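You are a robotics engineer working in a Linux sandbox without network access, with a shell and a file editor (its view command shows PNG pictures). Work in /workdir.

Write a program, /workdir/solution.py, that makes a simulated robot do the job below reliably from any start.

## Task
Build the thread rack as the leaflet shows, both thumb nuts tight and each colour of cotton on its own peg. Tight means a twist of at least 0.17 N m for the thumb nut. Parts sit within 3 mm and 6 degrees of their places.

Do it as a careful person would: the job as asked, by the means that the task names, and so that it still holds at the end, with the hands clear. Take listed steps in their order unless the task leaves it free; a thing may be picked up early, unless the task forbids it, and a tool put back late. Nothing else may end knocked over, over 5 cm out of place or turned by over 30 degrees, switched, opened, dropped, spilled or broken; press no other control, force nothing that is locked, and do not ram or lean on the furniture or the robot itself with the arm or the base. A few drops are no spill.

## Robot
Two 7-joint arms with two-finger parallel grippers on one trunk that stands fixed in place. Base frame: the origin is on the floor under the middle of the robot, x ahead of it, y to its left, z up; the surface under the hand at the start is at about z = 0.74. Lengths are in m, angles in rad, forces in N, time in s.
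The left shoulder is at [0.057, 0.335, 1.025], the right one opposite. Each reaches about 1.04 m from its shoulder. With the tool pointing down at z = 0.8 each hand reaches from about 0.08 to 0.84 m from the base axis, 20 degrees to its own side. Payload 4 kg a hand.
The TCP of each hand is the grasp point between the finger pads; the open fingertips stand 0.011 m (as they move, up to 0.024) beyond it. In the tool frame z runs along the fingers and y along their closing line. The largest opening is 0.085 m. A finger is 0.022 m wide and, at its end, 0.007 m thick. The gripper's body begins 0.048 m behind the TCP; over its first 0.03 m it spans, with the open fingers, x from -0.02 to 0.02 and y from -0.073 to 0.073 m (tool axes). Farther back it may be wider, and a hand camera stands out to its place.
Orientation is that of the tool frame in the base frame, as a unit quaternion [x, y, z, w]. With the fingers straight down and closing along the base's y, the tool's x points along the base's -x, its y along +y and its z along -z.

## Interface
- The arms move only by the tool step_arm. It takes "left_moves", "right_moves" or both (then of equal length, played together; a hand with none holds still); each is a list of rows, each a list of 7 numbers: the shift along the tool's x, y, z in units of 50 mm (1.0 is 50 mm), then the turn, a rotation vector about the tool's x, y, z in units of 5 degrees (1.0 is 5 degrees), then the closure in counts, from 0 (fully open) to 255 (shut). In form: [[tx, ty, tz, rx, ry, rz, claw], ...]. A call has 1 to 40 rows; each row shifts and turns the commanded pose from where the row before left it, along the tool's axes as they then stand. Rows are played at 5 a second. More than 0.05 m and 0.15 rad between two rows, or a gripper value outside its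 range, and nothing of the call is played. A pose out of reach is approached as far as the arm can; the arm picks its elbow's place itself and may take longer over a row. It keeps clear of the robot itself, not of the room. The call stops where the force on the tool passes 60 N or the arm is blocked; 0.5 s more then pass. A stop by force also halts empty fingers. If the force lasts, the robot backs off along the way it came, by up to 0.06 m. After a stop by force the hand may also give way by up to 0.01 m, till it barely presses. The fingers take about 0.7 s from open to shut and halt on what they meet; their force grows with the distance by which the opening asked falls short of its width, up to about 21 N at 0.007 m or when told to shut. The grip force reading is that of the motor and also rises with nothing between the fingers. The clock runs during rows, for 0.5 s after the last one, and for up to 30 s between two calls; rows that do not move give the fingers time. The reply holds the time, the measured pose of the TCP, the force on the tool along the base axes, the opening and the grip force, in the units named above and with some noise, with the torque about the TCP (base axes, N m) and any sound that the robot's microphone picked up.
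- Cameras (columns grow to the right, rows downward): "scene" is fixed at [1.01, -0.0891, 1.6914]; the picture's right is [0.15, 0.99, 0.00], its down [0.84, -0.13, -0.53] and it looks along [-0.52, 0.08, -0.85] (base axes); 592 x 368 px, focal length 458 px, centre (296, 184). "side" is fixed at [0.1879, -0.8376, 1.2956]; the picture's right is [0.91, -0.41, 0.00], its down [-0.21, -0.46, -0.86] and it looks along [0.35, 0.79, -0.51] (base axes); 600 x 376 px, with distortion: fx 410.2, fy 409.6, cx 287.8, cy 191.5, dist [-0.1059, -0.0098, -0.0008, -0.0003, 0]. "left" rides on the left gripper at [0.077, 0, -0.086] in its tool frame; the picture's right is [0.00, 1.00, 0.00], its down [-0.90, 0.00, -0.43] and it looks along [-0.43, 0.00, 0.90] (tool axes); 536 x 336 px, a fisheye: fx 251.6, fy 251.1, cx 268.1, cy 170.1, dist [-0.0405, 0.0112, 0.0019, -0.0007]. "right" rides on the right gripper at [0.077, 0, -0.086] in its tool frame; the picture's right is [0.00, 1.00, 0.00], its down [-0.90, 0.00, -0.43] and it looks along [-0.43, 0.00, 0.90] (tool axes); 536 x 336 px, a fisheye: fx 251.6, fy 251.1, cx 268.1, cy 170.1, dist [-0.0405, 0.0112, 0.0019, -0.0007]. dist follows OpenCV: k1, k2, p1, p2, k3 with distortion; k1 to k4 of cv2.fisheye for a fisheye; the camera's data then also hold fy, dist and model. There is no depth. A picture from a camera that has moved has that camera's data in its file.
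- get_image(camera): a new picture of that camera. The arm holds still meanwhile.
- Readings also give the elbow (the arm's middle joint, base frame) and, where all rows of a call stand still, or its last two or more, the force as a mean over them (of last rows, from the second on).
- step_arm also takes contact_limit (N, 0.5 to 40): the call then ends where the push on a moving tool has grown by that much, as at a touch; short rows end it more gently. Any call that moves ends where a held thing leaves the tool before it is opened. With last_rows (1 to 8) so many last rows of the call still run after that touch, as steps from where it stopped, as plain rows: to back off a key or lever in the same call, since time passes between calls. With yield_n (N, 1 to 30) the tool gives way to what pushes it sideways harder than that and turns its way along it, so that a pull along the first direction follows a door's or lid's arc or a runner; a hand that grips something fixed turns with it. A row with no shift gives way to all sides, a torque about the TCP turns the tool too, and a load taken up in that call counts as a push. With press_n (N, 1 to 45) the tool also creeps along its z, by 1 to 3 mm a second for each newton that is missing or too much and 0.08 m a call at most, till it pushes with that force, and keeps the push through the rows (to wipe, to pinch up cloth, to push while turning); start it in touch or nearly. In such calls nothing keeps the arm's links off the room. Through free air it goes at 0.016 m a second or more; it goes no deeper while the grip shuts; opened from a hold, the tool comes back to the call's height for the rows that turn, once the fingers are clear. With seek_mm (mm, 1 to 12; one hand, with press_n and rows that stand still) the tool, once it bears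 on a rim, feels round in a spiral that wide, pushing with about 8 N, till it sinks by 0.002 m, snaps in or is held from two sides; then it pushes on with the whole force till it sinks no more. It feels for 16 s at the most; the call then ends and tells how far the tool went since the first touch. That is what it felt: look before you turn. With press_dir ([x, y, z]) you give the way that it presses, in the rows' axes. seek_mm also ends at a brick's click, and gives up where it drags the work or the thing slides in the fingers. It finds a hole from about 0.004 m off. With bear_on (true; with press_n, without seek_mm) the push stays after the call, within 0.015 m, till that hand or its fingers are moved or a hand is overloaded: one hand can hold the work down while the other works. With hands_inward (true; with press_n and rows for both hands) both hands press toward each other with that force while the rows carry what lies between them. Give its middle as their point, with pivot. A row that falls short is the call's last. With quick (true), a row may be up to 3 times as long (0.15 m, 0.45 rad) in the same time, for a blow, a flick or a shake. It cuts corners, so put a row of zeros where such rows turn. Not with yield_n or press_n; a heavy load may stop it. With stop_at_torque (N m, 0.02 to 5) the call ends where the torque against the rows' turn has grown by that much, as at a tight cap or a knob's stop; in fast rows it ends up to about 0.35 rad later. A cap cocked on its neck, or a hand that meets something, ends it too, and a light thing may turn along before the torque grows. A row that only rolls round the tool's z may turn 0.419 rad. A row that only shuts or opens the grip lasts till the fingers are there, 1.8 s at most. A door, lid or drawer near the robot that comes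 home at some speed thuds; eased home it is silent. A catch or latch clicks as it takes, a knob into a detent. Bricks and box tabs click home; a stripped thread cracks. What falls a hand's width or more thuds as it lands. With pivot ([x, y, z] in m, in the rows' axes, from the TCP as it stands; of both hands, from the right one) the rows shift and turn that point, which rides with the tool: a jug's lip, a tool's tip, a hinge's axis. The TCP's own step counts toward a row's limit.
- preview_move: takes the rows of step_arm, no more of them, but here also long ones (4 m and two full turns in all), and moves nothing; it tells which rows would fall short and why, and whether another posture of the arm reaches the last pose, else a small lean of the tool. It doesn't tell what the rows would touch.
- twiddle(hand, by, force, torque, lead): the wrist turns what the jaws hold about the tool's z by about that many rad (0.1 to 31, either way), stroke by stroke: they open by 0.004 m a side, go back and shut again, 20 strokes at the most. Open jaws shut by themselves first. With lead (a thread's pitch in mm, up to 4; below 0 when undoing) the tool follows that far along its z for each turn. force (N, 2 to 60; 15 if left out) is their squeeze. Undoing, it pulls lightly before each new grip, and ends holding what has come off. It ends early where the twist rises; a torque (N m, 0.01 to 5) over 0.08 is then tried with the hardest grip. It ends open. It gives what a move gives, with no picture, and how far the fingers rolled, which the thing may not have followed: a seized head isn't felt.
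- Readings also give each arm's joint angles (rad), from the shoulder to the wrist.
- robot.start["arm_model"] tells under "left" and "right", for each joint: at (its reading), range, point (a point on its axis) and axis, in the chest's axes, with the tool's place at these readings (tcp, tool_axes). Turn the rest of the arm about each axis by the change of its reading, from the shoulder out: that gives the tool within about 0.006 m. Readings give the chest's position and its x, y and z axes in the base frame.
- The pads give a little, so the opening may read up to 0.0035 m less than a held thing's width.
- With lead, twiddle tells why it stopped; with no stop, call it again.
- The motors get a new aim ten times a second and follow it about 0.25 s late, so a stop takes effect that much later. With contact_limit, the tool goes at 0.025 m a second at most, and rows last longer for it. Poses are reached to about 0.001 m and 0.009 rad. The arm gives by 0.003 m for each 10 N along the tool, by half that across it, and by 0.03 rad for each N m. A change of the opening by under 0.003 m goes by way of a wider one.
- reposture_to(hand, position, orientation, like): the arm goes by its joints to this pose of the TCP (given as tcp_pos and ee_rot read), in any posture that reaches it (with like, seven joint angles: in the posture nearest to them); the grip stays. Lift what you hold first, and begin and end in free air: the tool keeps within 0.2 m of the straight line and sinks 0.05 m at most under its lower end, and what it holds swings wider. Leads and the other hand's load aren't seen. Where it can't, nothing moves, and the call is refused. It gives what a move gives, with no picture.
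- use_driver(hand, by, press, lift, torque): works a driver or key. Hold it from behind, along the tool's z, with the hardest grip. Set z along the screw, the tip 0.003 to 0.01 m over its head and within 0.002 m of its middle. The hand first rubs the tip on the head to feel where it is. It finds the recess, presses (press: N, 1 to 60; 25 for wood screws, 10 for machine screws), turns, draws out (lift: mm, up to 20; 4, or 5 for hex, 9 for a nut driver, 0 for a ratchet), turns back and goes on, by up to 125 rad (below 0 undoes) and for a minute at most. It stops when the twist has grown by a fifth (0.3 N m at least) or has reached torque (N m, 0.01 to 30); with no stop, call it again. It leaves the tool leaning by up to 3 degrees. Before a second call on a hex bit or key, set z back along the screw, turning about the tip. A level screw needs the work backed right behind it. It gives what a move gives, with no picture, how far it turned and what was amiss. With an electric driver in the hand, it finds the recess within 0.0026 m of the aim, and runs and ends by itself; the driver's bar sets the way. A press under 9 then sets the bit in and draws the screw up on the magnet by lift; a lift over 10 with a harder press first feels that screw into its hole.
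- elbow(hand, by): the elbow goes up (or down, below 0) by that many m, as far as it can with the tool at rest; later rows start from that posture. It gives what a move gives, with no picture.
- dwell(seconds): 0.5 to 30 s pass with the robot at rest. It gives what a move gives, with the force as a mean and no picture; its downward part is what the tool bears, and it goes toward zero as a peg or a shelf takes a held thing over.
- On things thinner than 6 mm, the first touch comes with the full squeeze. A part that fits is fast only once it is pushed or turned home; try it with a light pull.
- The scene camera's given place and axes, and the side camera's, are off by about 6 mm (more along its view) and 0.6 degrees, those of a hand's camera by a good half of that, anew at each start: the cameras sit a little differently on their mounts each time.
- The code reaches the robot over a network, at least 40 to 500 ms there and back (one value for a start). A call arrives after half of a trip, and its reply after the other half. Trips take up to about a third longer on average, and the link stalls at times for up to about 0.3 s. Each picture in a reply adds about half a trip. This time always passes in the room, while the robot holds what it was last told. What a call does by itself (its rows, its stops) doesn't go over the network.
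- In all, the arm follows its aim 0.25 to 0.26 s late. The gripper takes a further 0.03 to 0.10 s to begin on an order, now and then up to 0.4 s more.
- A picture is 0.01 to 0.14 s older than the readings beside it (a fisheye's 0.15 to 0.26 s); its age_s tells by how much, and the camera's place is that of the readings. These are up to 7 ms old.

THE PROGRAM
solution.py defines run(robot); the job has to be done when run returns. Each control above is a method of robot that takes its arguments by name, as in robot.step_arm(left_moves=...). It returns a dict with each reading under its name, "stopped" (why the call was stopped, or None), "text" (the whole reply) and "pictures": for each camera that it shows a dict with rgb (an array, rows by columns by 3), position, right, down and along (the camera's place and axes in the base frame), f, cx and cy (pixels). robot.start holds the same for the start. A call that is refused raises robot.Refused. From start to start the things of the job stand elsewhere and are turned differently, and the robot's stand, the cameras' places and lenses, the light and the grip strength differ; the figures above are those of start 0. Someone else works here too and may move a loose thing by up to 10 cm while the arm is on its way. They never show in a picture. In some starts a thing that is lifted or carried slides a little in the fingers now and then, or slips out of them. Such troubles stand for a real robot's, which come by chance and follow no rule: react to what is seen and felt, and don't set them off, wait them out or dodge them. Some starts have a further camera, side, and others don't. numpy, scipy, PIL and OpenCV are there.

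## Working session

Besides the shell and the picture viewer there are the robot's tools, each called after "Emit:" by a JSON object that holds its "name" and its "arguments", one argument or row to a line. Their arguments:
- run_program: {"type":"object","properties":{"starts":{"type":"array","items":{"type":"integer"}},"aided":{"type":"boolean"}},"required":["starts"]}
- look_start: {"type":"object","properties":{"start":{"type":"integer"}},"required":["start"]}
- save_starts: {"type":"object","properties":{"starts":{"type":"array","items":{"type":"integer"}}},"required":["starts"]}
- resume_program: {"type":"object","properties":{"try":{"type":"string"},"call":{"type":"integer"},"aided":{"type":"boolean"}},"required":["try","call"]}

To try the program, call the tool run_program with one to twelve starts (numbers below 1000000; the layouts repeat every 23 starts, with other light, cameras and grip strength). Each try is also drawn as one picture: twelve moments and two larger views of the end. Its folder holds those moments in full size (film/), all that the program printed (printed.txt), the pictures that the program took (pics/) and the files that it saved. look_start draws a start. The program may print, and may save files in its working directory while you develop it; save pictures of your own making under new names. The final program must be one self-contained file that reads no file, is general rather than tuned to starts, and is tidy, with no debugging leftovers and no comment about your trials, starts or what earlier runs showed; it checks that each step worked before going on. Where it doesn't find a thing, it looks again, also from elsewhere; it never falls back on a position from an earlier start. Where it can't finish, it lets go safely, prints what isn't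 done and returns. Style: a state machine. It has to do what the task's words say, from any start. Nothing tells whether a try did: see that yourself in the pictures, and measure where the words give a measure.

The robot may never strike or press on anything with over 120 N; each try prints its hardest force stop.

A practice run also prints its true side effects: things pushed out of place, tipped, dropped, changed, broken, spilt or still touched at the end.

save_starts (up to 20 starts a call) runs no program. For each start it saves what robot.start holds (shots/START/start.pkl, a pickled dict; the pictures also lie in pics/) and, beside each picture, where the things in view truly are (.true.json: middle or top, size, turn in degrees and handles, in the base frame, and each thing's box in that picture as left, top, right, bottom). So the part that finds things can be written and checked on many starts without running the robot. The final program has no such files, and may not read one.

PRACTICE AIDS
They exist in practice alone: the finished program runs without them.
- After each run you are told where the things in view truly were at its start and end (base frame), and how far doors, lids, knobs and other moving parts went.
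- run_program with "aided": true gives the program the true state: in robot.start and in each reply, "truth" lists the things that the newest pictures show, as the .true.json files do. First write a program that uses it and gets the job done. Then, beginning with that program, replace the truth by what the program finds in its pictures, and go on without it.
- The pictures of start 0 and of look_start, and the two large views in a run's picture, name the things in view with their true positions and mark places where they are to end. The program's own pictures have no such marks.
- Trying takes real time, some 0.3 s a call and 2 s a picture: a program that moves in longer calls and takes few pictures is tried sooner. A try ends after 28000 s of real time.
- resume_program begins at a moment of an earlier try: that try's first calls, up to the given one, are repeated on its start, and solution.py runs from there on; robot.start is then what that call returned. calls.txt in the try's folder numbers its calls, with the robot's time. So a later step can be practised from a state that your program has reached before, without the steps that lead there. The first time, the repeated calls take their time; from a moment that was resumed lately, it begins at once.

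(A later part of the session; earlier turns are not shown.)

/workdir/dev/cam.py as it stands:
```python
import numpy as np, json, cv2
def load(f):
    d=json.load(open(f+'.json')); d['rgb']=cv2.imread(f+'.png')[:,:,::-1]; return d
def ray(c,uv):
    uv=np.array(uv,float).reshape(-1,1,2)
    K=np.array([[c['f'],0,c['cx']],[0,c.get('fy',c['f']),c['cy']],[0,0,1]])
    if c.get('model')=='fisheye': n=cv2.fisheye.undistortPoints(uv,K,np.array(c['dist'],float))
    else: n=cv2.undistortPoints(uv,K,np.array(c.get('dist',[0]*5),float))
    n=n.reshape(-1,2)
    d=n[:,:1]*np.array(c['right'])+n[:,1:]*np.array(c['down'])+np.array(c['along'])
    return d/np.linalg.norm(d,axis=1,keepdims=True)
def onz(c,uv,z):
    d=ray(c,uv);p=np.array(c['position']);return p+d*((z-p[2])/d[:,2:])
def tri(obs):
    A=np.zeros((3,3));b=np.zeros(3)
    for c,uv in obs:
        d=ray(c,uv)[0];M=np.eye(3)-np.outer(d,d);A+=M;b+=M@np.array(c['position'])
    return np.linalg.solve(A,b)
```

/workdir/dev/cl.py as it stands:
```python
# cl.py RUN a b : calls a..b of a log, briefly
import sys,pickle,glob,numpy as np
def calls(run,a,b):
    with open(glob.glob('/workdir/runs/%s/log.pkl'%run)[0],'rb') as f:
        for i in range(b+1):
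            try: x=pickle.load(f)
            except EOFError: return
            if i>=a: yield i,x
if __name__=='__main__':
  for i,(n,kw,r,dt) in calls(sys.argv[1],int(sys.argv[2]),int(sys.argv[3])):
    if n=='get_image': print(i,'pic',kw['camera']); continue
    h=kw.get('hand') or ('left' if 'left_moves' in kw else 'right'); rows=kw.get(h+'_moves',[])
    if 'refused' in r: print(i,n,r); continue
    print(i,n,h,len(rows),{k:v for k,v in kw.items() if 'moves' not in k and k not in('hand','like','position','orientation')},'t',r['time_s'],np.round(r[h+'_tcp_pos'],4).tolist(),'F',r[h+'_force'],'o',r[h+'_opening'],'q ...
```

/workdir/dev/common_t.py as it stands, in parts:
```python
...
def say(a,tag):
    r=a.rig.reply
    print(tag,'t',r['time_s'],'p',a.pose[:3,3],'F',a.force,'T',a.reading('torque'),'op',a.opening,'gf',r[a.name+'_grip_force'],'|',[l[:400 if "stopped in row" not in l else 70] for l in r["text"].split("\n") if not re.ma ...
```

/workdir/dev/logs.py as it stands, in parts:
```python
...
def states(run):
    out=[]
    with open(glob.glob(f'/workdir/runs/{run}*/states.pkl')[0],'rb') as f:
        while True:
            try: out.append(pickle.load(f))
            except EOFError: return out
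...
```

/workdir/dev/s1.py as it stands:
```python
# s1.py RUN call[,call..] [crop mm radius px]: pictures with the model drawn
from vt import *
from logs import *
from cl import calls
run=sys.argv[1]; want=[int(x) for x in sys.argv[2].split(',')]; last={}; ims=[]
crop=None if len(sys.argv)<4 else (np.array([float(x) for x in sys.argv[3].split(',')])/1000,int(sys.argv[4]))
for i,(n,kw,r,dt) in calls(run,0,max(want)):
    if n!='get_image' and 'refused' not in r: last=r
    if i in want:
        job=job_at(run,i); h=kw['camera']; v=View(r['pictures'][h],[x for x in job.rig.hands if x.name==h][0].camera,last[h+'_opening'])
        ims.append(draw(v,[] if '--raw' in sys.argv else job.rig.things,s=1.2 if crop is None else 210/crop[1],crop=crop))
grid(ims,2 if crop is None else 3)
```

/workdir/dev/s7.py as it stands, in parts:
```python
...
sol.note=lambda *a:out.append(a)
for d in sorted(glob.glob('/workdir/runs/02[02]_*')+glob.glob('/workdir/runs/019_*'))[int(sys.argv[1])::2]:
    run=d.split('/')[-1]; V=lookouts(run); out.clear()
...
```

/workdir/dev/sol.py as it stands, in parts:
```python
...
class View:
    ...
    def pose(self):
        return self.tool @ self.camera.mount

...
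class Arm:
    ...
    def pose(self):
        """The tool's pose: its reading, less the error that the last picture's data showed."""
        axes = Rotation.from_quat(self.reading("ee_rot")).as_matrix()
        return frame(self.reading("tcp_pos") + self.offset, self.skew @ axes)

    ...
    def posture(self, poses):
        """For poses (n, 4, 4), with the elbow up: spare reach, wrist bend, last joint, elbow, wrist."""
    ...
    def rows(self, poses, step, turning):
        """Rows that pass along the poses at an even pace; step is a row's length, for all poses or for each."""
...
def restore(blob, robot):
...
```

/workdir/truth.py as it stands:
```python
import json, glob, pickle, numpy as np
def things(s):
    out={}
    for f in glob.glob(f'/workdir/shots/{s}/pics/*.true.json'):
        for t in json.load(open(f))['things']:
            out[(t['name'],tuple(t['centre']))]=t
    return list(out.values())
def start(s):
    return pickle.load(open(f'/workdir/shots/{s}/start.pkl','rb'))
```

```bash
cd /workdir && for d in runs/019_* runs/02[02]_*; do echo "$(basename $d) takes $(grep -c ' shut ' $d/notes.txt) slid $(grep -c SLID $d/notes.txt) $(grep SLID $d/notes.txt | sed 's/.*hold \(.*\) firm.*SLID [0-9.]* [0-9]* \[ *\([-0-9.]*\) *\([-0-9.]*\) *\([-0-9.]*\).*/\1:\4/' | tr '\n' ';') out: $(grep 'TROUBLE.*\(come up\|left the fingers\|left the tool\)' $d/notes.txt | sed 's/.*TROUBLE the //' | cut -c1-24 | tr '\n' ';')"; done | cut -c1-250; python3 dev/cl.py 022_start60 540 543 -t | cut -c1-700
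```

```text
019_start23 takes 23 slid 5 side:5.9;rail:-0.5;rail:5.5;tie bar:2.;tie bar:1.5; out: 
019_start24 takes 23 slid 1 rail:-0.5; out: 
019_start29 takes 20 slid 2 side:-0.8;rail:5.3; out: thumb nut could not be t;thumb nut could not be t;thumb nut could not be t;
019_start31 takes 22 slid 2 rail:3.;tie bar:-1.8; out: 
019_start32 takes 23 slid 1 side:0.3; out: 
019_start35 takes 21 slid 1 tie bar:2.; out: 
019_start39 takes 4 slid 0  out: side did not come up;
019_start40 takes 20 slid 1 tie bar:0.7; out: 
019_start41 takes 21 slid 3 rail:-0.8;blue reel:-4.3;blue reel:4.3; out: 
019_start42 takes 20 slid 0  out: thumb nut could not be t;thumb nut could not be t;
019_start44 takes 20 slid 0  out: 
019_start45 takes 21 slid 3 side:-0.8;rail:-0.7;blue reel:2.9; out: 
020_start25 takes 20 slid 2 rail:0.4;green reel:8.; out: 
020_start26 takes 27 slid 3 side:-0.3;tie bar:-0.6;tie bar:1.6; out: 
020_start27 takes 22 slid 2 side:-0.4;rail:5.4; out: left hand was stopped on;
020_start28 takes 21 slid 0  out: 
020_start30 takes 20 slid 0  out: 
020_start33 takes 20 slid 5 side:-0.3;side:-3.8;side:-1.5;side:2.5;rail:-0.1; out: 
020_start34 takes 4 slid 1 side:-1.8; out: 
020_start36 takes 22 slid 4 side:-0.7;side:-0.2;rail:4.4;teal reel:-5.5; out: thumb nut did not come u;
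020_start37 takes 21 slid 0  out: thumb nut did not come u;
020_start38 takes 20 slid 2 side:-0.6;tie bar:2.3; out: 
020_start43 takes 20 slid 0  out: 
020_start62 takes 4 slid 0  out: 
022_start46 takes 22 slid 0  out: 
022_start47 takes 22 slid 2 orange reel:-3.5;tie bar:1.6; out: 
022_start50 takes 57 slid 0  out: 
022_start55 takes 21 slid 0  out: 
022_start57 takes 9 slid 3 side:0.1;side:-8.5;side:-2.2; out: 
022_start58 takes 20 slid 0  out: 
022_start60 takes 31 slid 1 side:2.7; out: thumb nut did not come u;thumb nut did not come u;thumb nut did not come u;
022_start63 takes 20 slid 1 red reel:3.1; out: 
022_start64 takes 20 slid 0  out: 
022_start67 takes 21 slid 1 pink reel:18.1; out: right hand was stopped o;
022_start68 takes 21 slid 0  out: 
022_start85 takes 0 slid 0  out: 
540 step_arm left 10 {'contact_limit': 4} t 906.1 [0.3876, 0.456, 0.7701] F [0.3, -0.2, 0.1] o 0.0351 q [-0.64, 0.64, -0.37, 2.16, 0.54, 0.43, 0.36]  |
541 step_arm left 1 {} t 907.2 [0.3881, 0.4563, 0.7705] F [0.5, -0.7, 0.6] o 0.0245 q [-0.64, 0.64, -0.37, 2.16, 0.54, 0.43, 0.37]  |
542 step_arm left 8 {} t 909.4 [0.3887, 0.4563, 0.8098] F [-0.4, -0.5, -0.1] o 0.0039 q [-0.71, 0.55, -0.46, 2.13, 0.46, 0.56, 0.44]  |
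543 step_arm left 1 {} t 910.4 [0.3887, 0.4563, 0.8097] F [0.3, 0.0, 0.4] o 0.0002 q [-0.71, 0.55, -0.46, 2.13, 0.46, 0.56, 0.44] stopped in row 1 (left hand): the held thing left the tool; the commanded pose is now the measured one |stopped in row 1 (left hand): the held thing left the tool; the commanded pose is now the measured one
```

```bash
cd /workdir/dev && python3 s1.py 022_start60 712,732,752,773,796,727 371,441,752 45
```

```text
(no output)
```

View /workdir/v/a.png

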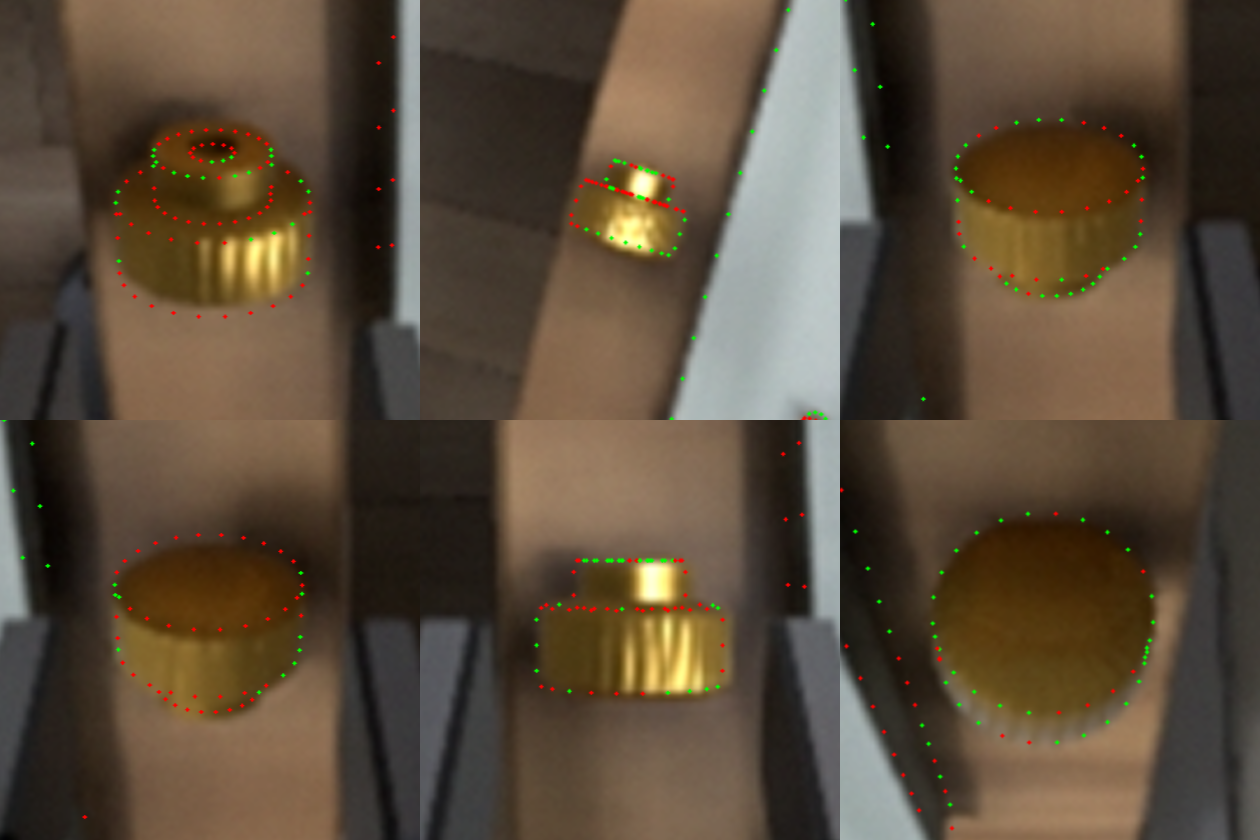

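```bash
cd /workdir/dev && cat > t1.py <<'E'
import glob,re,sys
from logs import *
from cl import calls
for d in sorted(glob.glob('/workdir/runs/019_*')+glob.glob('/workdir/runs/02[02]_*')):
    run=d.split('/')[-1]; L=open(d+'/notes.txt').read().split('\n'); rows=[]
    for i,l in enumerate(L):
        if ' plan ' in l and 'thumb nut' in l and '==' not in l:
            blk=[]
            for m in L[i+1:i+12]:
                if '== plan' in m: break
                blk.append(m)
            sh=[m for m in blk if ' shut ' in m]; dn=[m for m in blk if ' down ' in m]
            if not sh: continue
            bad=any('come up' in m for m in blk)
            rows.append((int(sh[0].split()[1][1:]),re.search(r'pitch (\S+) grip (\[.*?\])',l).groups(),sh[0].split()[4],bad,re.search(r'\[.*?\]',dn[0]).group()))
    if run in('022_start50',): rows=rows[:4]
    if not rows: continue
    C=dict(calls(run,0,rows[-1][0]+1))
    for c,g,o,bad,dn in rows:
        r=C[c][2]; h='left' if 'left_moves' in C[c][1] else 'right'
        if float(o)<29: print(run[2:],g[0],g[1].replace(' ',' '),o,'gf',r[h+'_grip_force'],'dev',dn[:16],'BAD' if bad else '')
E
python3 t1.py | cut -c1-110 | sed 's/  */ /g' | awk '{print}' | sort -k2,2n | head -110
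```

```text
0_start25 0.00 [ 0. 0. 30.2] 24.80 gf 29.1 dev [-0.1 -1.4 0.9 
0_start26 0.00 [ 0. 0. 30.2] 24.90 gf 32.9 dev [-0.5 -0.6 0.2 
0_start27 0.00 [-13.1 -7.6 15.5] 24.80 gf 44.9 dev [-0.3 -0.3 1.3 
0_start28 0.00 [ 0. 0. 30.2] 23.90 gf 19.9 dev [ 1.2 -0.6 0.2 
0_start28 0.00 [ 7.6 -13.1 19. ] 24.00 gf 19.7 dev [ 1.4 0.4 0. 
0_start30 0.00 [ 0. 0. 30.2] 24.20 gf 30.1 dev [ 1.5 0.6 -0.9 
0_start30 0.00 [ 0. 0. 30.2] 24.80 gf 29.8 dev [ 0.8 0. -0.5 
0_start33 0.00 [ 0. 0. 30.2] 24.70 gf 41.1 dev [-0.5 0.4 0.7 
0_start36 0.00 [ 0. 0. 30.2] 24.70 gf 24.5 dev [ 0.3 -1.1 -0. 
0_start36 0.00 [-0. -0. 30.2] 24.10 gf 23.9 dev [-1.4 0.7 0.3 BAD
0_start37 0.00 [ 0. -0. 30.2] 24.00 gf 19.9 dev [-0. -0.2 0. BAD
0_start37 0.00 [ 0. 0. 30.2] 24.30 gf 19.7 dev [-0.5 0.4 0.2 
0_start37 0.00 [-0. 0. 30.2] 24.60 gf 19.9 dev [-0.1 0.4 1.2 
0_start38 0.00 [ 0. 0. 30.2] 24.90 gf 32.4 dev [ 0.8 0.1 0.4 
0_start43 0.00 [ 0. 0. 30.2] 24.60 gf 30.4 dev [ 0.4 0.6 1. 
2_start46 0.00 [ 0. 3.5 30.2] 25.00 gf 24.9 dev [ 1. -0.3 1.5 
2_start47 0.00 [ 0. 0. 30.2] 24.80 gf 23.1 dev [-1. -1.1 2.8 
2_start50 0.00 [ 0. -0. 30.2] 24.80 gf 28.3 dev [-0.3 -0.5 -0.2 
2_start50 0.00 [-0. 0. 30.2] 24.70 gf 29.0 dev [ 0.3 0.3 -0.2 
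2_start50 0.00 [-0. 0. 30.2] 24.90 gf 28.4 dev [ 0.1 -0.3 -1. 
2_start55 0.00 [-0. 0. 30.2] 24.60 gf 43.5 dev [-0.1 -0.6 1.2 
2_start58 0.00 [ 0. 0. 30.2] 24.40 gf 33.8 dev [ 0.1 0. 1.1 
2_start58 0.00 [ 0. 0. 30.2] 24.90 gf 33.7 dev [-0. -0.5 0.1 
2_start60 0.00 [ 0. -0. 30.2] 24.00 gf 37.0 dev [ 0.6 -0.9 0.5 BAD
2_start60 0.00 [ 0. 0. 30.2] 24.50 gf 37.3 dev [ 0.1 1.4 -0.1 BAD
2_start60 0.00 [ 0. 0. 30.2] 24.70 gf 37.6 dev [-0. -1.3 -0.2 BAD
2_start60 0.00 [-0. 0. 32.2] 24.80 gf 37.5 dev [-0.7 0.4 0.6 
2_start63 0.00 [ 0. 0. 30.2] 24.50 gf 35.9 dev [-0.2 1.2 1. 
2_start63 0.00 [ 0. 0. 30.2] 24.70 gf 35.6 dev [ 1. 0.3 1.8 
2_start64 0.00 [ 0. 0. 30.2] 24.20 gf 21.8 dev [-0.3 -0.8 -0. 
2_start64 0.00 [ 0. 0. 30.2] 24.30 gf 21.6 dev [-0.4 -0.3 0.5 
2_start67 0.00 [ 0. 0. 30.2] 24.70 gf 19.9 dev [ 0.7 0.8 0.8 
2_start68 0.00 [ 0. 0. 30.2] 24.50 gf 33.1 dev [-1.4 -0.7 0. 
9_start24 0.00 [-0. 0. 30.2] 24.60 gf 21.3 dev [ 2.3 -0.2 0.1 
9_start29 0.00 [ 3.5 0. 30.2] 24.20 gf 24.8 dev [ 0.2 2.6 0.3 
9_start32 0.00 [ 0. 0. 30.2] 24.70 gf 39.0 dev [ 0.5 0.1 0.3 
9_start35 0.00 [ 0. -0. 30.2] 24.60 gf 37.4 dev [-0.1 -0.3 0.4 
9_start40 0.00 [ 0. 0. 30.2] 24.60 gf 34.9 dev [-0.2 -0.5 -0.2 
9_start40 0.00 [ 0. 0. 30.2] 24.90 gf 34.9 dev [-1.7 -0.1 0.4 
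9_start41 0.00 [ 0. -0. 30.2] 24.40 gf 26.4 dev [ 0.1 2. 0.3 
9_start42 0.00 [ 0. 0. 30.2] 25.00 gf 38.8 dev [ 0.7 0.9 0.7 
9_start44 0.00 [ 0. 0. 30.2] 24.60 gf 30.6 dev [ 1.3 0.4 0.4 
9_start45 0.00 [-0. 0. 30.2] 24.70 gf 40.7 dev [-0.2 0.5 1.2 
9_start31 0.01 [ 0. 0. 30.2] 24.90 gf 22.3 dev [ 0.1 0.2 -1.1 
9_start31 0.01 [-0. -0. 30.2] 24.00 gf 22.1 dev [-0.2 -0.8 1.1 
9_start35 0.01 [ 0. 0. 30.2] 23.90 gf 37.7 dev [ 0.9 0.8 -1.5 
9_start29 3.41 [-0. 0. 30.2] 24.40 gf 24.9 dev [ 1.5 -0.9 0. 
9_start41 8.67 [ 1.2 -4.5 29.6] 24.60 gf 26.9 dev [-0.7 0. 0.1 
0_start27 12.85 [-12.4 -7.1 -2.3] 24.70 gf 45.3 dev [-0.2 0.4 1.3 
0_start26 15.00 [ 0.3 1.3 30.5] 24.10 gf 32.8 dev [ 0.6 0.3 -1.2 
0_start28 15.00 [ 4.8 -8.3 -10.4] 24.50 gf 19.5 dev [ 0.8 -0.2 -0.8 
0_start33 15.00 [ 2.4 4.1 29.6] 25.20 gf 40.6 dev [ 0.1 -0.1 0.1 
2_start47 15.00 [-0.9 0.9 30.5] 25.00 gf 23.0 dev [-0.9 -0.7 -0.2 
2_start67 15.00 [ 2.4 4.1 29.6] 24.80 gf 19.7 dev [ 1.5 0.2 0.5 
9_start24 15.00 [ 1.3 0. 30.5] 24.60 gf 22.4 dev [-0.1 0. 0.9 
9_start42 15.00 [-4.1 -2.4 29.6] 24.60 gf 38.9 dev [-0.7 -0.4 0.9 
9_start23 15.01 [ 4.5 -1.2 29.6] 24.40 gf 41.4 dev [ 0. 0.1 -0.5 
9_start44 15.01 [ 4.1 -2.4 29.6] 24.70 gf 30.7 dev [ 1.1 -0.4 -0.6 
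9_start23 20.64 [ 3.3 3.3 29.6] 0.00 gf 30.8 dev [ 0.3 -0.5 -0.2 
9_start23 25.46 [-9. 5.2 27.3] 0.00 gf 33.0 dev [-0.2 -0. -0.3 
0_start25 30.00 [-1.6 5.8 29.5] 24.70 gf 29.2 dev [ 0.6 -1.2 1.2 
0_start27 30.00 [-3. 5.2 29.5] 23.90 gf 44.8 dev [ 0.3 0.1 0.6 
0_start36 30.00 [-5.8 -1.6 29.5] 24.80 gf 23.7 dev [ 0. 0.5 0.3 
0_start38 30.00 [-5.2 -3. 29.5] 24.20 gf 33.1 dev [ 1.2 -0. 0.1 
0_start43 30.00 [ 0. -6.1 29.5] 24.80 gf 30.8 dev [ 0. 0.4 0.4 
2_start46 30.00 [-5.2 3. 29.5] 24.70 gf 25.0 dev [ 0.5 0.6 0.8 
2_start50 30.00 [-1.8 6.8 31.2] 24.90 gf 28.8 dev [-0.8 0.5 -0.1 
2_start55 30.00 [ 5.2 -3. 29.5] 24.70 gf 43.9 dev [-0.1 -1.1 0.2 
9_start32 30.00 [-3. 5.2 29.5] 24.40 gf 38.7 dev [ 0.1 0.8 -0.6 
9_start32 30.01 [-5.8 -1.6 29.5] 24.70 gf 38.3 dev [-0.1 -0.4 0.3 
2_start68 45.00 [-5.2 9. 27.3] 25.00 gf 32.9 dev [-0.3 1.5 1.8 
9_start32 45.00 [ 0. 9.3 31.2] 24.50 gf 38.7 dev [-0.8 -0.2 1.2 
9_start45 45.00 [10. -2.7 27.3] 24.90 gf 40.6 dev [ 0.1 0.3 0.7 
```

```bash
cd /workdir && python3 dev/cl.py 022_start60 623 625 -t | cut -c1-220; python3 dev/cl.py 022_start60 645 647 -t | cut -c1-220;  python3 dev/cl.py 022_start60 667 668 -t | cut -c1-220; for r in 020_start36 020_start37; do c=$(grep "did not come up" runs/$r/notes.txt | awk '{print substr($2,2)}'); python3 dev/cl.py $r $((c-1)) $((c+1)) -t | cut -c1-220; done; grep "hold " runs/022_start60/notes.txt | awk '{print $1,$5,$6,$7,$8,$9,$10,$11,$12,$13,$14}' | awk '{k=$2; if(k!=p) print; p=k}' | cut -c1-100
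```

```text
623 step_arm left 1 {} t 1026.7 [0.5883, 0.3843, 0.7854] F [-0.5, 0.5, -0.4] o 0.024 q [0.08, 0.83, 0.31, 1.54, -0.3, 0.83, 0.35]  |
624 step_arm left 8 {} t 1029.0 [0.5888, 0.3837, 0.8248] F [0.5, 1.2, 1.1] o 0.0001 q [0.09, 0.76, 0.32, 1.51, -0.28, 0.92, 0.32] stopped in row 8 (left hand): the held thing left the tool; the commanded pose is now the 
625 step_arm left 1 {} t 1029.8 [0.5887, 0.3836, 0.8245] F [0.4, -1.1, 0.4] o 0.0001 q [0.09, 0.76, 0.32, 1.51, -0.28, 0.92, 0.32]  |
645 step_arm left 1 {} t 1059.2 [0.5854, 0.3852, 0.7868] F [0.0, 0.3, -0.3] o 0.0247 q [0.24, 0.87, 0.59, 1.56, -0.58, 0.89, -0.75]  |
646 step_arm left 8 {} t 1061.4 [0.5859, 0.3854, 0.8205] F [0.9, 0.9, -0.1] o 0.0 q [0.25, 0.81, 0.62, 1.53, -0.54, 0.96, -0.78] stopped in row 8 (left hand): the held thing left the tool; the commanded pose is now the m
647 step_arm left 1 {} t 1062.2 [0.5859, 0.3854, 0.8204] F [-0.1, 0.9, -0.7] o 0.0 q [0.25, 0.81, 0.62, 1.53, -0.54, 0.96, -0.78]  |
667 step_arm left 1 {} t 1090.8 [0.5883, 0.384, 0.7879] F [0.5, 0.1, 0.5] o 0.0248 q [-0.14, 0.81, -0.06, 1.52, 0.06, 0.81, 1.37]  |
668 step_arm left 8 {} t 1093.1 [0.5887, 0.3831, 0.8284] F [-0.8, -0.5, -0.2] o 0.0248 q [-0.13, 0.75, -0.04, 1.5, 0.04, 0.9, 1.38]  |
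562 step_arm left 1 {} t 895.5 [0.4773, 0.3215, 0.786] F [0.2, 0.1, 0.3] o 0.0241 q [0.11, 0.64, 0.13, 1.95, -0.14, 0.56, 0.11]  |
563 step_arm left 8 {} t 897.7 [0.4774, 0.3216, 0.8267] F [-0.6, 0.5, 0.5] o 0.0 q [0.12, 0.55, 0.14, 1.92, -0.12, 0.67, 0.09]  |
564 step_arm left 1 {} t 898.7 [0.4772, 0.3216, 0.8263] F [0.0, 0.3, 0.1] o 0.0 q [0.12, 0.56, 0.14, 1.92, -0.12, 0.67, 0.09] stopped in row 1 (left hand): the held thing left the tool; the commanded pose is now the meas
615 step_arm left 1 {} t 1176.2 [0.5772, 0.3334, 0.7864] F [0.0, 0.1, 0.5] o 0.024 q [-0.18, 0.82, -0.29, 1.57, 0.29, 0.8, -0.26]  |
616 step_arm left 8 {} t 1178.8 [0.5772, 0.3328, 0.8268] F [-0.9, 0.5, -0.8] o 0.0002 q [-0.19, 0.75, -0.3, 1.54, 0.26, 0.89, -0.25] stopped in row 8 (left hand): the held thing left the tool; the commanded pose is now t
617 step_arm left 1 {} t 1179.9 [0.5771, 0.3329, 0.8267] F [-0.4, -0.1, -0.8] o 0.0002 q [-0.19, 0.75, -0.3, 1.54, 0.26, 0.89, -0.25]  |
208.6 side firm 0.63 87 [ 0. 0.3 0. -0. 0.
306.2 rail firm 0.68 106 [ 0.3 0.2 0.3 0.1 0.
434.9 white reel firm 0.61 87 [-0.3 0.3 0.1 -0.2 0.
466.3 grey reel firm 0.62 70 [-0.9 0.1 -0. 0. -0.
510.1 brown reel firm 0.46 88 [ 0.1 0.4 -0. -0.1
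543.2 black reel firm 0.57 83 [-0.2 0.2 -0.1 0.2 0.
576.0 green reel firm 0.54 69 [-0.2 0. -0. 0.2 0.
607.9 teal reel firm 0.58 71 [-1. 0.2 -0. -0.1 0.
640.4 blue reel firm 0.56 82 [-0.4 0.2 0. -0. 0.
673.2 purple reel firm 0.60 90 [-0.3 0.1 -0.1 0.4 -0.
706.7 red reel firm 0.55 85 [ 0. 0.2 0. 0.2
737.1 orange reel firm 0.54 87 [-0. 0.3 0. -0.2 -0.
773.4 yellow reel firm 0.51 87 [ 0.1 0. 0. 0.1
810.6 pink reel firm 0.47 69 [ 0. 0.2 0. -0.1
873.9 tie bar firm 0.64 64 [ 0.4 0.2 0.1 0.
1093.1 thumb nut firm 0.40 24 [-0.1 0.2 0. -0. -0.
```

```bash
cd /workdir/dev && cat cl.py | head -30; cat > t2.py <<'E'
from vt import *
from logs import *
from cl import calls
for d in sorted(glob.glob('/workdir/runs/02[02]_*'))[int(sys.argv[1])::2]:
    run=d.split('/')[-1]; job=sol.restore([s for s in states(run) if s[1]=='choose'][0][3],None); ev=[]; prev={}
    for i,(n,kw,r,dt) in calls(run,5,5000):
        if n=='get_image' or 'refused' in r: continue
        job.rig.reply=r
        for h in job.rig.hands:
            z=r[h.name+'_elbow'][2]; sink=h.posture(h.pose[None])[3][0,2]-z
            if z<1.0 and prev.get(h.name,9)-z>0.02: ev.append('%d%s:%.2f>%.2f(%.2f)'%(i,h.name[0],prev.get(h.name,9),z,sink))
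            prev[h.name]=z
    print(run,' '.join(ev),flush=True)
E
(python3 t2.py 0 > /tmp/a0 2>&1 & python3 t2.py 1 > /tmp/a1 2>&1; wait); sort /tmp/a0 /tmp/a1 | cut -c1-260
```

```text
# cl.py RUN a b : calls a..b of a log, briefly
import sys,pickle,glob,numpy as np
def calls(run,a,b):
    with open(glob.glob('/workdir/runs/%s/log.pkl'%run)[0],'rb') as f:
        for i in range(b+1):
            try: x=pickle.load(f)
            except EOFError: return
            if i>=a: yield i,x
if __name__=='__main__':
  for i,(n,kw,r,dt) in calls(sys.argv[1],int(sys.argv[2]),int(sys.argv[3])):
    if n=='get_image': print(i,'pic',kw['camera']); continue
    h=kw.get('hand') or ('left' if 'left_moves' in kw else 'right'); rows=kw.get(h+'_moves',[])
    if 'refused' in r: print(i,n,r); continue
    print(i,n,h,len(rows),{k:v for k,v in kw.items() if 'moves' not in k and k not in('hand','like','position','orientation')},'t',r['time_s'],np.round(r[h+'_tcp_pos'],4).tolist(),'F',r[h+'_force'],'o',r[h+'_opening'],'q',np.round(r[h+'_joint angles'],2).tolist(),(r['stopped'] or '')[:110], '|'+' / '.join(l for l in r['text'].split('\n') if not l.startswith(('left_','right_','chest','time','left joints','right joints')))[:250] if '-t' in sys.argv else '')
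020_start25 
020_start26 
020_start27 140r:1.01>0.98(0.12) 141r:0.98>0.95(0.12) 147r:1.01>0.99(0.24) 149r:0.99>0.96(0.24) 605l:1.09>0.98(0.30) 607l:0.98>0.95(0.31) 1119r:1.01>0.96(0.16)
020_start28 338l:1.13>0.99(0.32) 340l:0.99>0.96(0.32) 345l:0.95>0.92(0.32) 620l:1.01>0.96(0.22)
020_start30 
020_start33 
020_start34 
020_start36 140r:1.02>1.00(0.06)
020_start37 
020_start38 
020_start43 
020_start62 282r:1.00>0.96(0.07)
022_start46 287l:1.18>0.89(0.35) 288l:0.89>0.80(0.43) 303l:1.21>0.88(0.36) 304l:0.88>0.84(0.36)
022_start47 
022_start50 
022_start55 481l:1.32>0.96(0.19) 482l:0.96>0.93(0.17)
022_start57 292r:1.26>0.78(0.37) 415r:1.17>0.78(0.38)
022_start58 
022_start60 
022_start63 
022_start64 
022_start67 
022_start68 
022_start85 186r:1.02>0.99(0.11) 198r:1.02>0.99(0.11) 204r:1.04>1.00(0.09) 210r:1.03>0.99(0.11) 228r:1.03>0.99(0.08)
```

```bash
cd /workdir && python3 dev/cl.py 022_start46 284 306 | cut -c1-200; python3 dev/cl.py 022_start57 289 301 | cut -c1-200;  python3 dev/cl.py 022_start57 413 418 | cut -c1-200; python3 - <<'E'
import pickle
s=pickle.load(open('/workdir/shots/0/start.pkl','rb')); print(s['arm_model']['left']['range'])
E
```

```text
284 step_arm left 1 {} t 437.6 [0.7306, 0.3366, 0.7681] F [-0.3, -0.1, 0.1] o 0.0265 q [-0.24, 1.24, -0.74, 0.82, 0.73, 1.28, -0.19]  
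285 step_arm left 8 {} t 439.7 [0.731, 0.3353, 0.8078] F [-0.2, 1.0, -0.5] o 0.0265 q [-0.24, 1.2, -0.77, 0.79, 0.73, 1.35, -0.18]  
286 pic left
287 step_arm left 27 {} t 445.9 [0.6401, 0.014, 0.9644] F [-0.7, -0.1, 0.7] o 0.0265 q [-0.46, 1.92, -2.02, 1.37, 0.9, 0.88, 2.79]  
288 step_arm left 11 {} t 447.6 [0.6381, 0.0209, 0.9539] F [-0.2, -0.2, -5.3] o 0.0265 q [-0.29, 2.15, -2.5, 1.4, 1.33, 1.18, 3.05] stopped in row 5 (left hand): the arm was blocked (upper arm on some
289 step_arm left 4 {} t 449.0 [0.638, 0.0208, 0.985] F [0.3, 0.6, -0.6] o 0.0265 q [-0.3, 2.1, -2.5, 1.41, 1.31, 1.16, 3.01]  
290 step_arm left 37 {} t 457.8 [0.5717, 0.0795, 0.8967] F [0.9, 0.1, 1.3] o 0.0265 q [-0.14, 1.08, -1.28, 1.26, 0.91, 1.38, -1.44]  
291 step_arm left 6 {} t 459.6 [0.574, 0.0911, 0.808] F [0.0, 1.0, 0.2] o 0.0265 q [-0.05, 1.12, -1.07, 1.35, 0.99, 1.23, -1.99]  
292 pic left
293 step_arm left 23 {'contact_limit': 2.5} t 463.6 [0.5724, 0.0905, 0.7678] F [-0.3, -0.3, -0.1] o 0.0265 q [-0.04, 1.16, -1.02, 1.38, 1.02, 1.16, -2.01] stopped in row 17 (left hand): the force on t
294 step_arm left 1 {} t 464.6 [0.5724, 0.0905, 0.7677] F [-0.2, -1.1, 0.0] o 0.0343 q [-0.04, 1.16, -1.02, 1.38, 1.02, 1.16, -2.01]  
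295 step_arm left 7 {} t 466.5 [0.5725, 0.0915, 0.8072] F [0.8, 0.5, 0.2] o 0.0343 q [-0.05, 1.1, -1.04, 1.36, 0.97, 1.21, -1.98]  
296 pic left
297 step_arm left 2 {} t 469.1 [0.5763, 0.0963, 0.8071] F [0.2, 0.2, 0.6] o 0.0343 q [-0.05, 1.11, -1.04, 1.34, 0.96, 1.23, -1.96]  
298 pic left
299 step_arm left 9 {'contact_limit': 4} t 471.6 [0.5765, 0.0962, 0.7671] F [0.0, 0.1, 0.5] o 0.0343 q [-0.04, 1.16, -1.01, 1.36, 1.01, 1.17, -1.99]  
300 step_arm left 1 {} t 472.6 [0.5765, 0.0962, 0.7673] F [-0.4, -0.1, -0.1] o 0.0266 q [-0.04, 1.16, -1.01, 1.36, 1.01, 1.17, -1.99]  
301 step_arm left 8 {} t 474.8 [0.5762, 0.0956, 0.808] F [0.6, -0.1, -0.2] o 0.0266 q [-0.05, 1.11, -1.05, 1.34, 0.97, 1.24, -1.96]  
302 pic left
303 step_arm left 20 {} t 479.6 [0.6196, -0.0058, 0.9661] F [-0.2, -0.5, 0.2] o 0.0266 q [-0.44, 1.93, -2.01, 1.41, 0.9, 0.86, -0.08]  
304 step_arm left 10 {} t 482.1 [0.6293, 0.0112, 0.928] F [-0.2, -0.6, -0.3] o 0.0266 q [-0.48, 2.06, -2.01, 1.39, 0.84, 0.85, 1.18]  
305 pic left
306 step_arm left 6 {'contact_limit': 2.5} t 484.2 [0.6285, 0.0127, 0.9065] F [0.2, -0.6, -0.3] o 0.0266 q [-0.5, 2.04, -1.9, 1.37, 0.72, 0.81, 1.3]  
289 step_arm right 1 {} t 516.0 [0.7421, -0.0532, 0.8051] F [0.6, 0.1, 0.3] o 0.0244 q [0.14, 1.04, -0.45, 1.12, 0.43, 0.66, 0.08]  
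290 step_arm right 8 {} t 518.2 [0.7429, -0.0517, 0.8464] F [0.5, -0.4, -1.4] o 0.0244 q [0.13, 0.99, -0.47, 1.09, 0.4, 0.74, 0.09]  
291 pic right
292 step_arm right 14 {} t 523.1 [0.7018, -0.0692, 0.9373] F [-0.6, 0.0, -1.2] o 0.0244 q [-0.62, 2.2, -1.82, 1.54, 0.18, 0.28, 1.97]  
293 pic right
294 step_arm right 23 {'contact_limit': 2.5} t 526.0 [0.701, -0.0694, 0.9068] F [-0.3, -0.5, -1.2] o 0.0244 q [-0.64, 2.2, -1.72, 1.5, -0.1, 0.34, 2.25] stopped in row 10 (right hand): the force on th
295 step_arm right 1 {} t 527.0 [0.701, -0.0694, 0.9067] F [0.4, -0.8, -0.4] o 0.0331 q [-0.64, 2.2, -1.72, 1.5, -0.1, 0.34, 2.25]  
296 step_arm right 7 {} t 529.1 [0.7017, -0.0691, 0.9471] F [-0.9, 0.1, -0.7] o 0.0331 q [-0.63, 2.13, -1.74, 1.56, -0.12, 0.26, 2.21]  
297 step_arm right 4 {} t 530.6 [0.7007, -0.0687, 0.9724] F [-0.5, -0.7, -0.2] o 0.0331 q [-0.63, 2.09, -1.76, 1.59, -0.13, 0.22, 2.18]  
298 pic right
299 step_arm right 7 {} t 533.2 [0.7011, -0.0682, 1.1529] F [0.4, -0.2, 0.7] o 0.0331 q [-0.61, 1.73, -1.85, 1.66, -0.25, 0.03, 1.94]  
300 reposture_to right 0 {} t 542.1 [0.1388, -0.6813, 1.1507] F [-0.7, -0.7, 0.0] o 0.0331 q [-1.32, 0.1, 0.03, 1.41, -0.0, 1.62, 0.01]  
301 step_arm right 29 {} t 548.7 [0.6706, -0.1002, 1.0049] F [-0.2, 0.3, -0.3] o 0.0242 q [0.21, 0.88, -0.73, 0.81, 0.77, 1.53, 1.69]  
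413 step_arm right 8 {} t 735.0 [0.7893, -0.039, 0.825] F [0.3, 0.0, -0.2] o 0.0241 q [0.31, 1.23, -0.25, 0.49, 0.22, 1.17, 0.07]  
414 pic right
415 step_arm right 16 {} t 739.8 [0.6907, -0.0907, 0.934] F [0.1, 0.6, 0.0] o 0.0241 q [-0.69, 2.2, -1.81, 1.6, 0.42, 0.28, 1.72]  
416 pic right
417 step_arm right 22 {'contact_limit': 2.5} t 744.0 [0.6906, -0.0895, 0.8957] F [-0.9, 0.2, 1.3] o 0.0241 q [-0.71, 2.2, -1.69, 1.54, 0.02, 0.32, 2.13] stopped in row 17 (right hand): the force on th
418 step_arm right 1 {} t 745.1 [0.6895, -0.0893, 0.8956] F [0.1, -0.3, -0.1] o 0.0334 q [-0.71, 2.2, -1.69, 1.55, 0.02, 0.32, 2.13]  
[[-3.05433, 3.05433], [-2.19911, 2.19911], [-3.05433, 3.05433], [0.03491, 2.53073], [-3.05433, 3.05433], [-2.04204, 2.04204], [-3.05433, 3.05433]]
```

```bash
cd /workdir/dev && cat > t3.py <<'E'
import glob,numpy as np
from cl import calls
for d in sorted(glob.glob('/workdir/runs/01[89]_*')+glob.glob('/workdir/runs/02*_*')):
    run=d.split('/')[-1]; last=None
    for i,(n,kw,r,dt) in calls(run,0,5000):
        if n=='get_image' or 'refused' in r: continue
        if n=='elbow':
            h=kw['hand']; print(run,i,'%.1fs'%(r['time_s']-last['time_s']),last[h+'_elbow'][2],r[h+'_elbow'][2],np.round(last[h+'_joint angles'],1).tolist(),np.round(r[h+'_joint angles'],1).tolist(),'%.1f'%(1000*np.linalg.norm(np.array(r[h+'_tcp_pos'])-last[h+'_tcp_pos'])),r['text'].split('\n')[0][:60])
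        last=r
E
python3 t3.py | cut -c1-220 | head -30
```

```text
018_start11 265 0.9s 1.0711 1.0818 [-0.3, 1.5, -1.8, 1.0, -1.5, -1.3, 3.1] [-0.3, 1.5, -1.7, 1.0, -1.6, -1.3, 3.1] 0.6 time_s: 461.5
018_start11 267 1.0s 1.0789 1.0784 [-0.3, 1.5, -1.7, 1.0, -1.6, -1.3, 3.1] [-0.3, 1.4, -1.7, 1.0, -1.6, -1.3, 3.1] 0.3 time_s: 463.3
018_start11 269 0.9s 1.0823 1.0823 [-0.3, 1.5, -1.7, 1.0, -1.6, -1.3, 3.1] [-0.3, 1.5, -1.7, 1.0, -1.6, -1.3, 3.1] 0.2 time_s: 465.2
018_start11 271 0.9s 1.0788 1.0821 [-0.3, 1.5, -1.7, 1.0, -1.6, -1.3, 3.1] [-0.3, 1.4, -1.7, 1.0, -1.6, -1.3, 3.1] 0.7 time_s: 467.0
018_start11 273 1.0s 1.0713 1.0782 [-0.3, 1.5, -1.7, 1.0, -1.5, -1.3, 3.1] [-0.3, 1.5, -1.7, 1.0, -1.6, -1.3, 3.1] 0.7 time_s: 468.9
018_start11 275 1.0s 1.0752 1.0815 [-0.3, 1.5, -1.7, 1.0, -1.6, -1.3, 3.1] [-0.3, 1.4, -1.7, 1.0, -1.6, -1.3, 3.1] 0.7 time_s: 470.7
018_start11 277 0.9s 1.0822 1.0822 [-0.3, 1.5, -1.7, 1.0, -1.6, -1.2, 3.1] [-0.3, 1.5, -1.7, 1.0, -1.6, -1.2, 3.1] 0.7 time_s: 472.6
018_start11 279 1.0s 1.079 1.079 [-0.3, 1.5, -1.7, 1.0, -1.6, -1.2, 3.1] [-0.3, 1.5, -1.7, 1.0, -1.6, -1.2, 3.1] 0.3 time_s: 474.4
018_start11 281 2.5s 1.3648 1.4399 [-2.3, 0.7, -1.8, 1.4, -2.5, -1.9, 2.4] [-2.2, 0.2, -1.0, 1.4, -3.0, -1.6, 3.0] 0.9 time_s: 482.4
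018_start13 116 2.4s 1.098 1.1888 [1.5, 1.4, 1.1, 1.2, -0.0, 1.1, -1.8] [1.2, 1.2, 0.4, 1.2, 0.7, 1.3, -2.2] 0.8 time_s: 190.4
018_start15 780 1.2s 1.0948 1.1097 [1.6, 1.4, 1.8, 1.2, 1.6, -1.4, -3.1] [1.6, 1.4, 1.8, 1.2, 1.7, -1.3, -3.1] 0.5 time_s: 1564.2
018_start15 782 1.1s 1.1041 1.1078 [1.6, 1.4, 1.8, 1.2, 1.6, -1.3, -3.1] [1.6, 1.4, 1.8, 1.2, 1.7, -1.3, -3.1] 0.1 time_s: 1566.4
018_start16 149 1.1s 1.0725 1.081 [-0.3, 1.5, -1.5, 0.9, -1.5, -0.7, 3.1] [-0.3, 1.5, -1.4, 0.9, -1.6, -0.7, 3.1] 0.7 time_s: 261.3
018_start16 151 1.1s 1.081 1.0868 [-0.3, 1.5, -1.4, 0.9, -1.6, -0.7, 3.1] [-0.3, 1.4, -1.4, 0.9, -1.6, -0.6, 3.1] 0.1 time_s: 263.2
018_start16 155 1.1s 0.9802 0.9816 [-0.2, 1.7, -1.7, 0.7, -1.5, -0.3, 3.1] [-0.2, 1.7, -1.6, 0.7, -1.6, -0.3, 3.1] 0.4 time_s: 272.9
018_start16 157 1.0s 0.9839 0.988 [-0.2, 1.7, -1.6, 0.7, -1.5, -0.3, 3.0] [-0.2, 1.7, -1.6, 0.7, -1.6, -0.3, 3.0] 0.5 time_s: 274.8
018_start16 161 1.2s 0.9891 1.003 [-0.5, 1.7, -1.8, 1.0, -1.5, -0.6, 3.1] [-0.6, 1.6, -1.7, 1.0, -1.6, -0.6, 3.1] 0.4 time_s: 279.5
018_start16 163 1.0s 0.9924 1.0034 [-0.5, 1.7, -1.7, 1.0, -1.5, -0.6, 3.1] [-0.6, 1.6, -1.7, 1.0, -1.6, -0.6, 3.1] 1.0 time_s: 281.4
018_start16 165 1.0s 1.0072 1.0105 [-0.6, 1.6, -1.7, 1.0, -1.6, -0.6, 3.1] [-0.6, 1.6, -1.7, 1.0, -1.6, -0.6, 3.1] 1.2 time_s: 283.3
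018_start16 167 1.0s 1.0074 1.011 [-0.6, 1.6, -1.7, 1.0, -1.5, -0.7, 3.1] [-0.6, 1.6, -1.7, 1.0, -1.6, -0.7, 3.1] 1.1 time_s: 285.2
018_start16 169 1.1s 1.003 1.0113 [-0.6, 1.6, -1.7, 1.0, -1.5, -0.7, 3.0] [-0.6, 1.6, -1.7, 1.0, -1.6, -0.7, 3.1] 1.7 time_s: 287.2
018_start16 171 1.1s 1.0068 1.0154 [-0.6, 1.6, -1.7, 1.0, -1.5, -0.7, 3.1] [-0.6, 1.6, -1.7, 1.0, -1.6, -0.7, 3.1] 0.9 time_s: 289.1
018_start16 191 1.0s 1.0961 1.1006 [0.1, 1.4, -1.8, 1.0, -1.6, -1.3, 3.1] [0.1, 1.4, -1.7, 1.0, -1.6, -1.3, 3.1] 1.2 time_s: 311.5
018_start16 193 1.0s 1.1011 1.1011 [0.1, 1.4, -1.7, 1.0, -1.6, -1.3, 3.1] [0.1, 1.4, -1.7, 1.0, -1.6, -1.3, 3.1] 0.1 time_s: 313.4
018_start16 195 1.0s 1.0912 1.0952 [0.1, 1.4, -1.8, 1.0, -1.5, -1.3, 3.1] [0.1, 1.4, -1.8, 1.0, -1.6, -1.3, 3.1] 0.4 time_s: 315.3
018_start16 197 1.0s 1.0897 1.095 [0.1, 1.4, -1.8, 1.0, -1.6, -1.2, 3.1] [0.1, 1.4, -1.7, 1.0, -1.6, -1.2, 3.1] 0.2 time_s: 317.2
018_start16 207 1.0s 1.0966 1.1038 [0.6, 1.4, -1.9, 1.1, -1.5, -1.6, 3.1] [0.5, 1.4, -1.9, 1.1, -1.6, -1.6, 3.1] 0.6 time_s: 327.9
018_start16 209 1.0s 1.1038 1.1038 [0.5, 1.4, -1.9, 1.1, -1.6, -1.6, 3.1] [0.5, 1.4, -1.9, 1.1, -1.6, -1.6, 3.1] 0.2 time_s: 329.8
018_start16 211 1.0s 1.093 1.1006 [0.6, 1.4, -1.9, 1.1, -1.5, -1.6, 3.1] [0.6, 1.4, -1.9, 1.1, -1.6, -1.6, 3.1] 0.9 time_s: 331.7
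018_start16 213 1.0s 1.1019 1.1019 [0.5, 1.4, -1.9, 1.1, -1.6, -1.6, 3.1] [0.5, 1.4, -1.9, 1.1, -1.6, -1.6, 3.1] 0.1 time_s: 333.6
```

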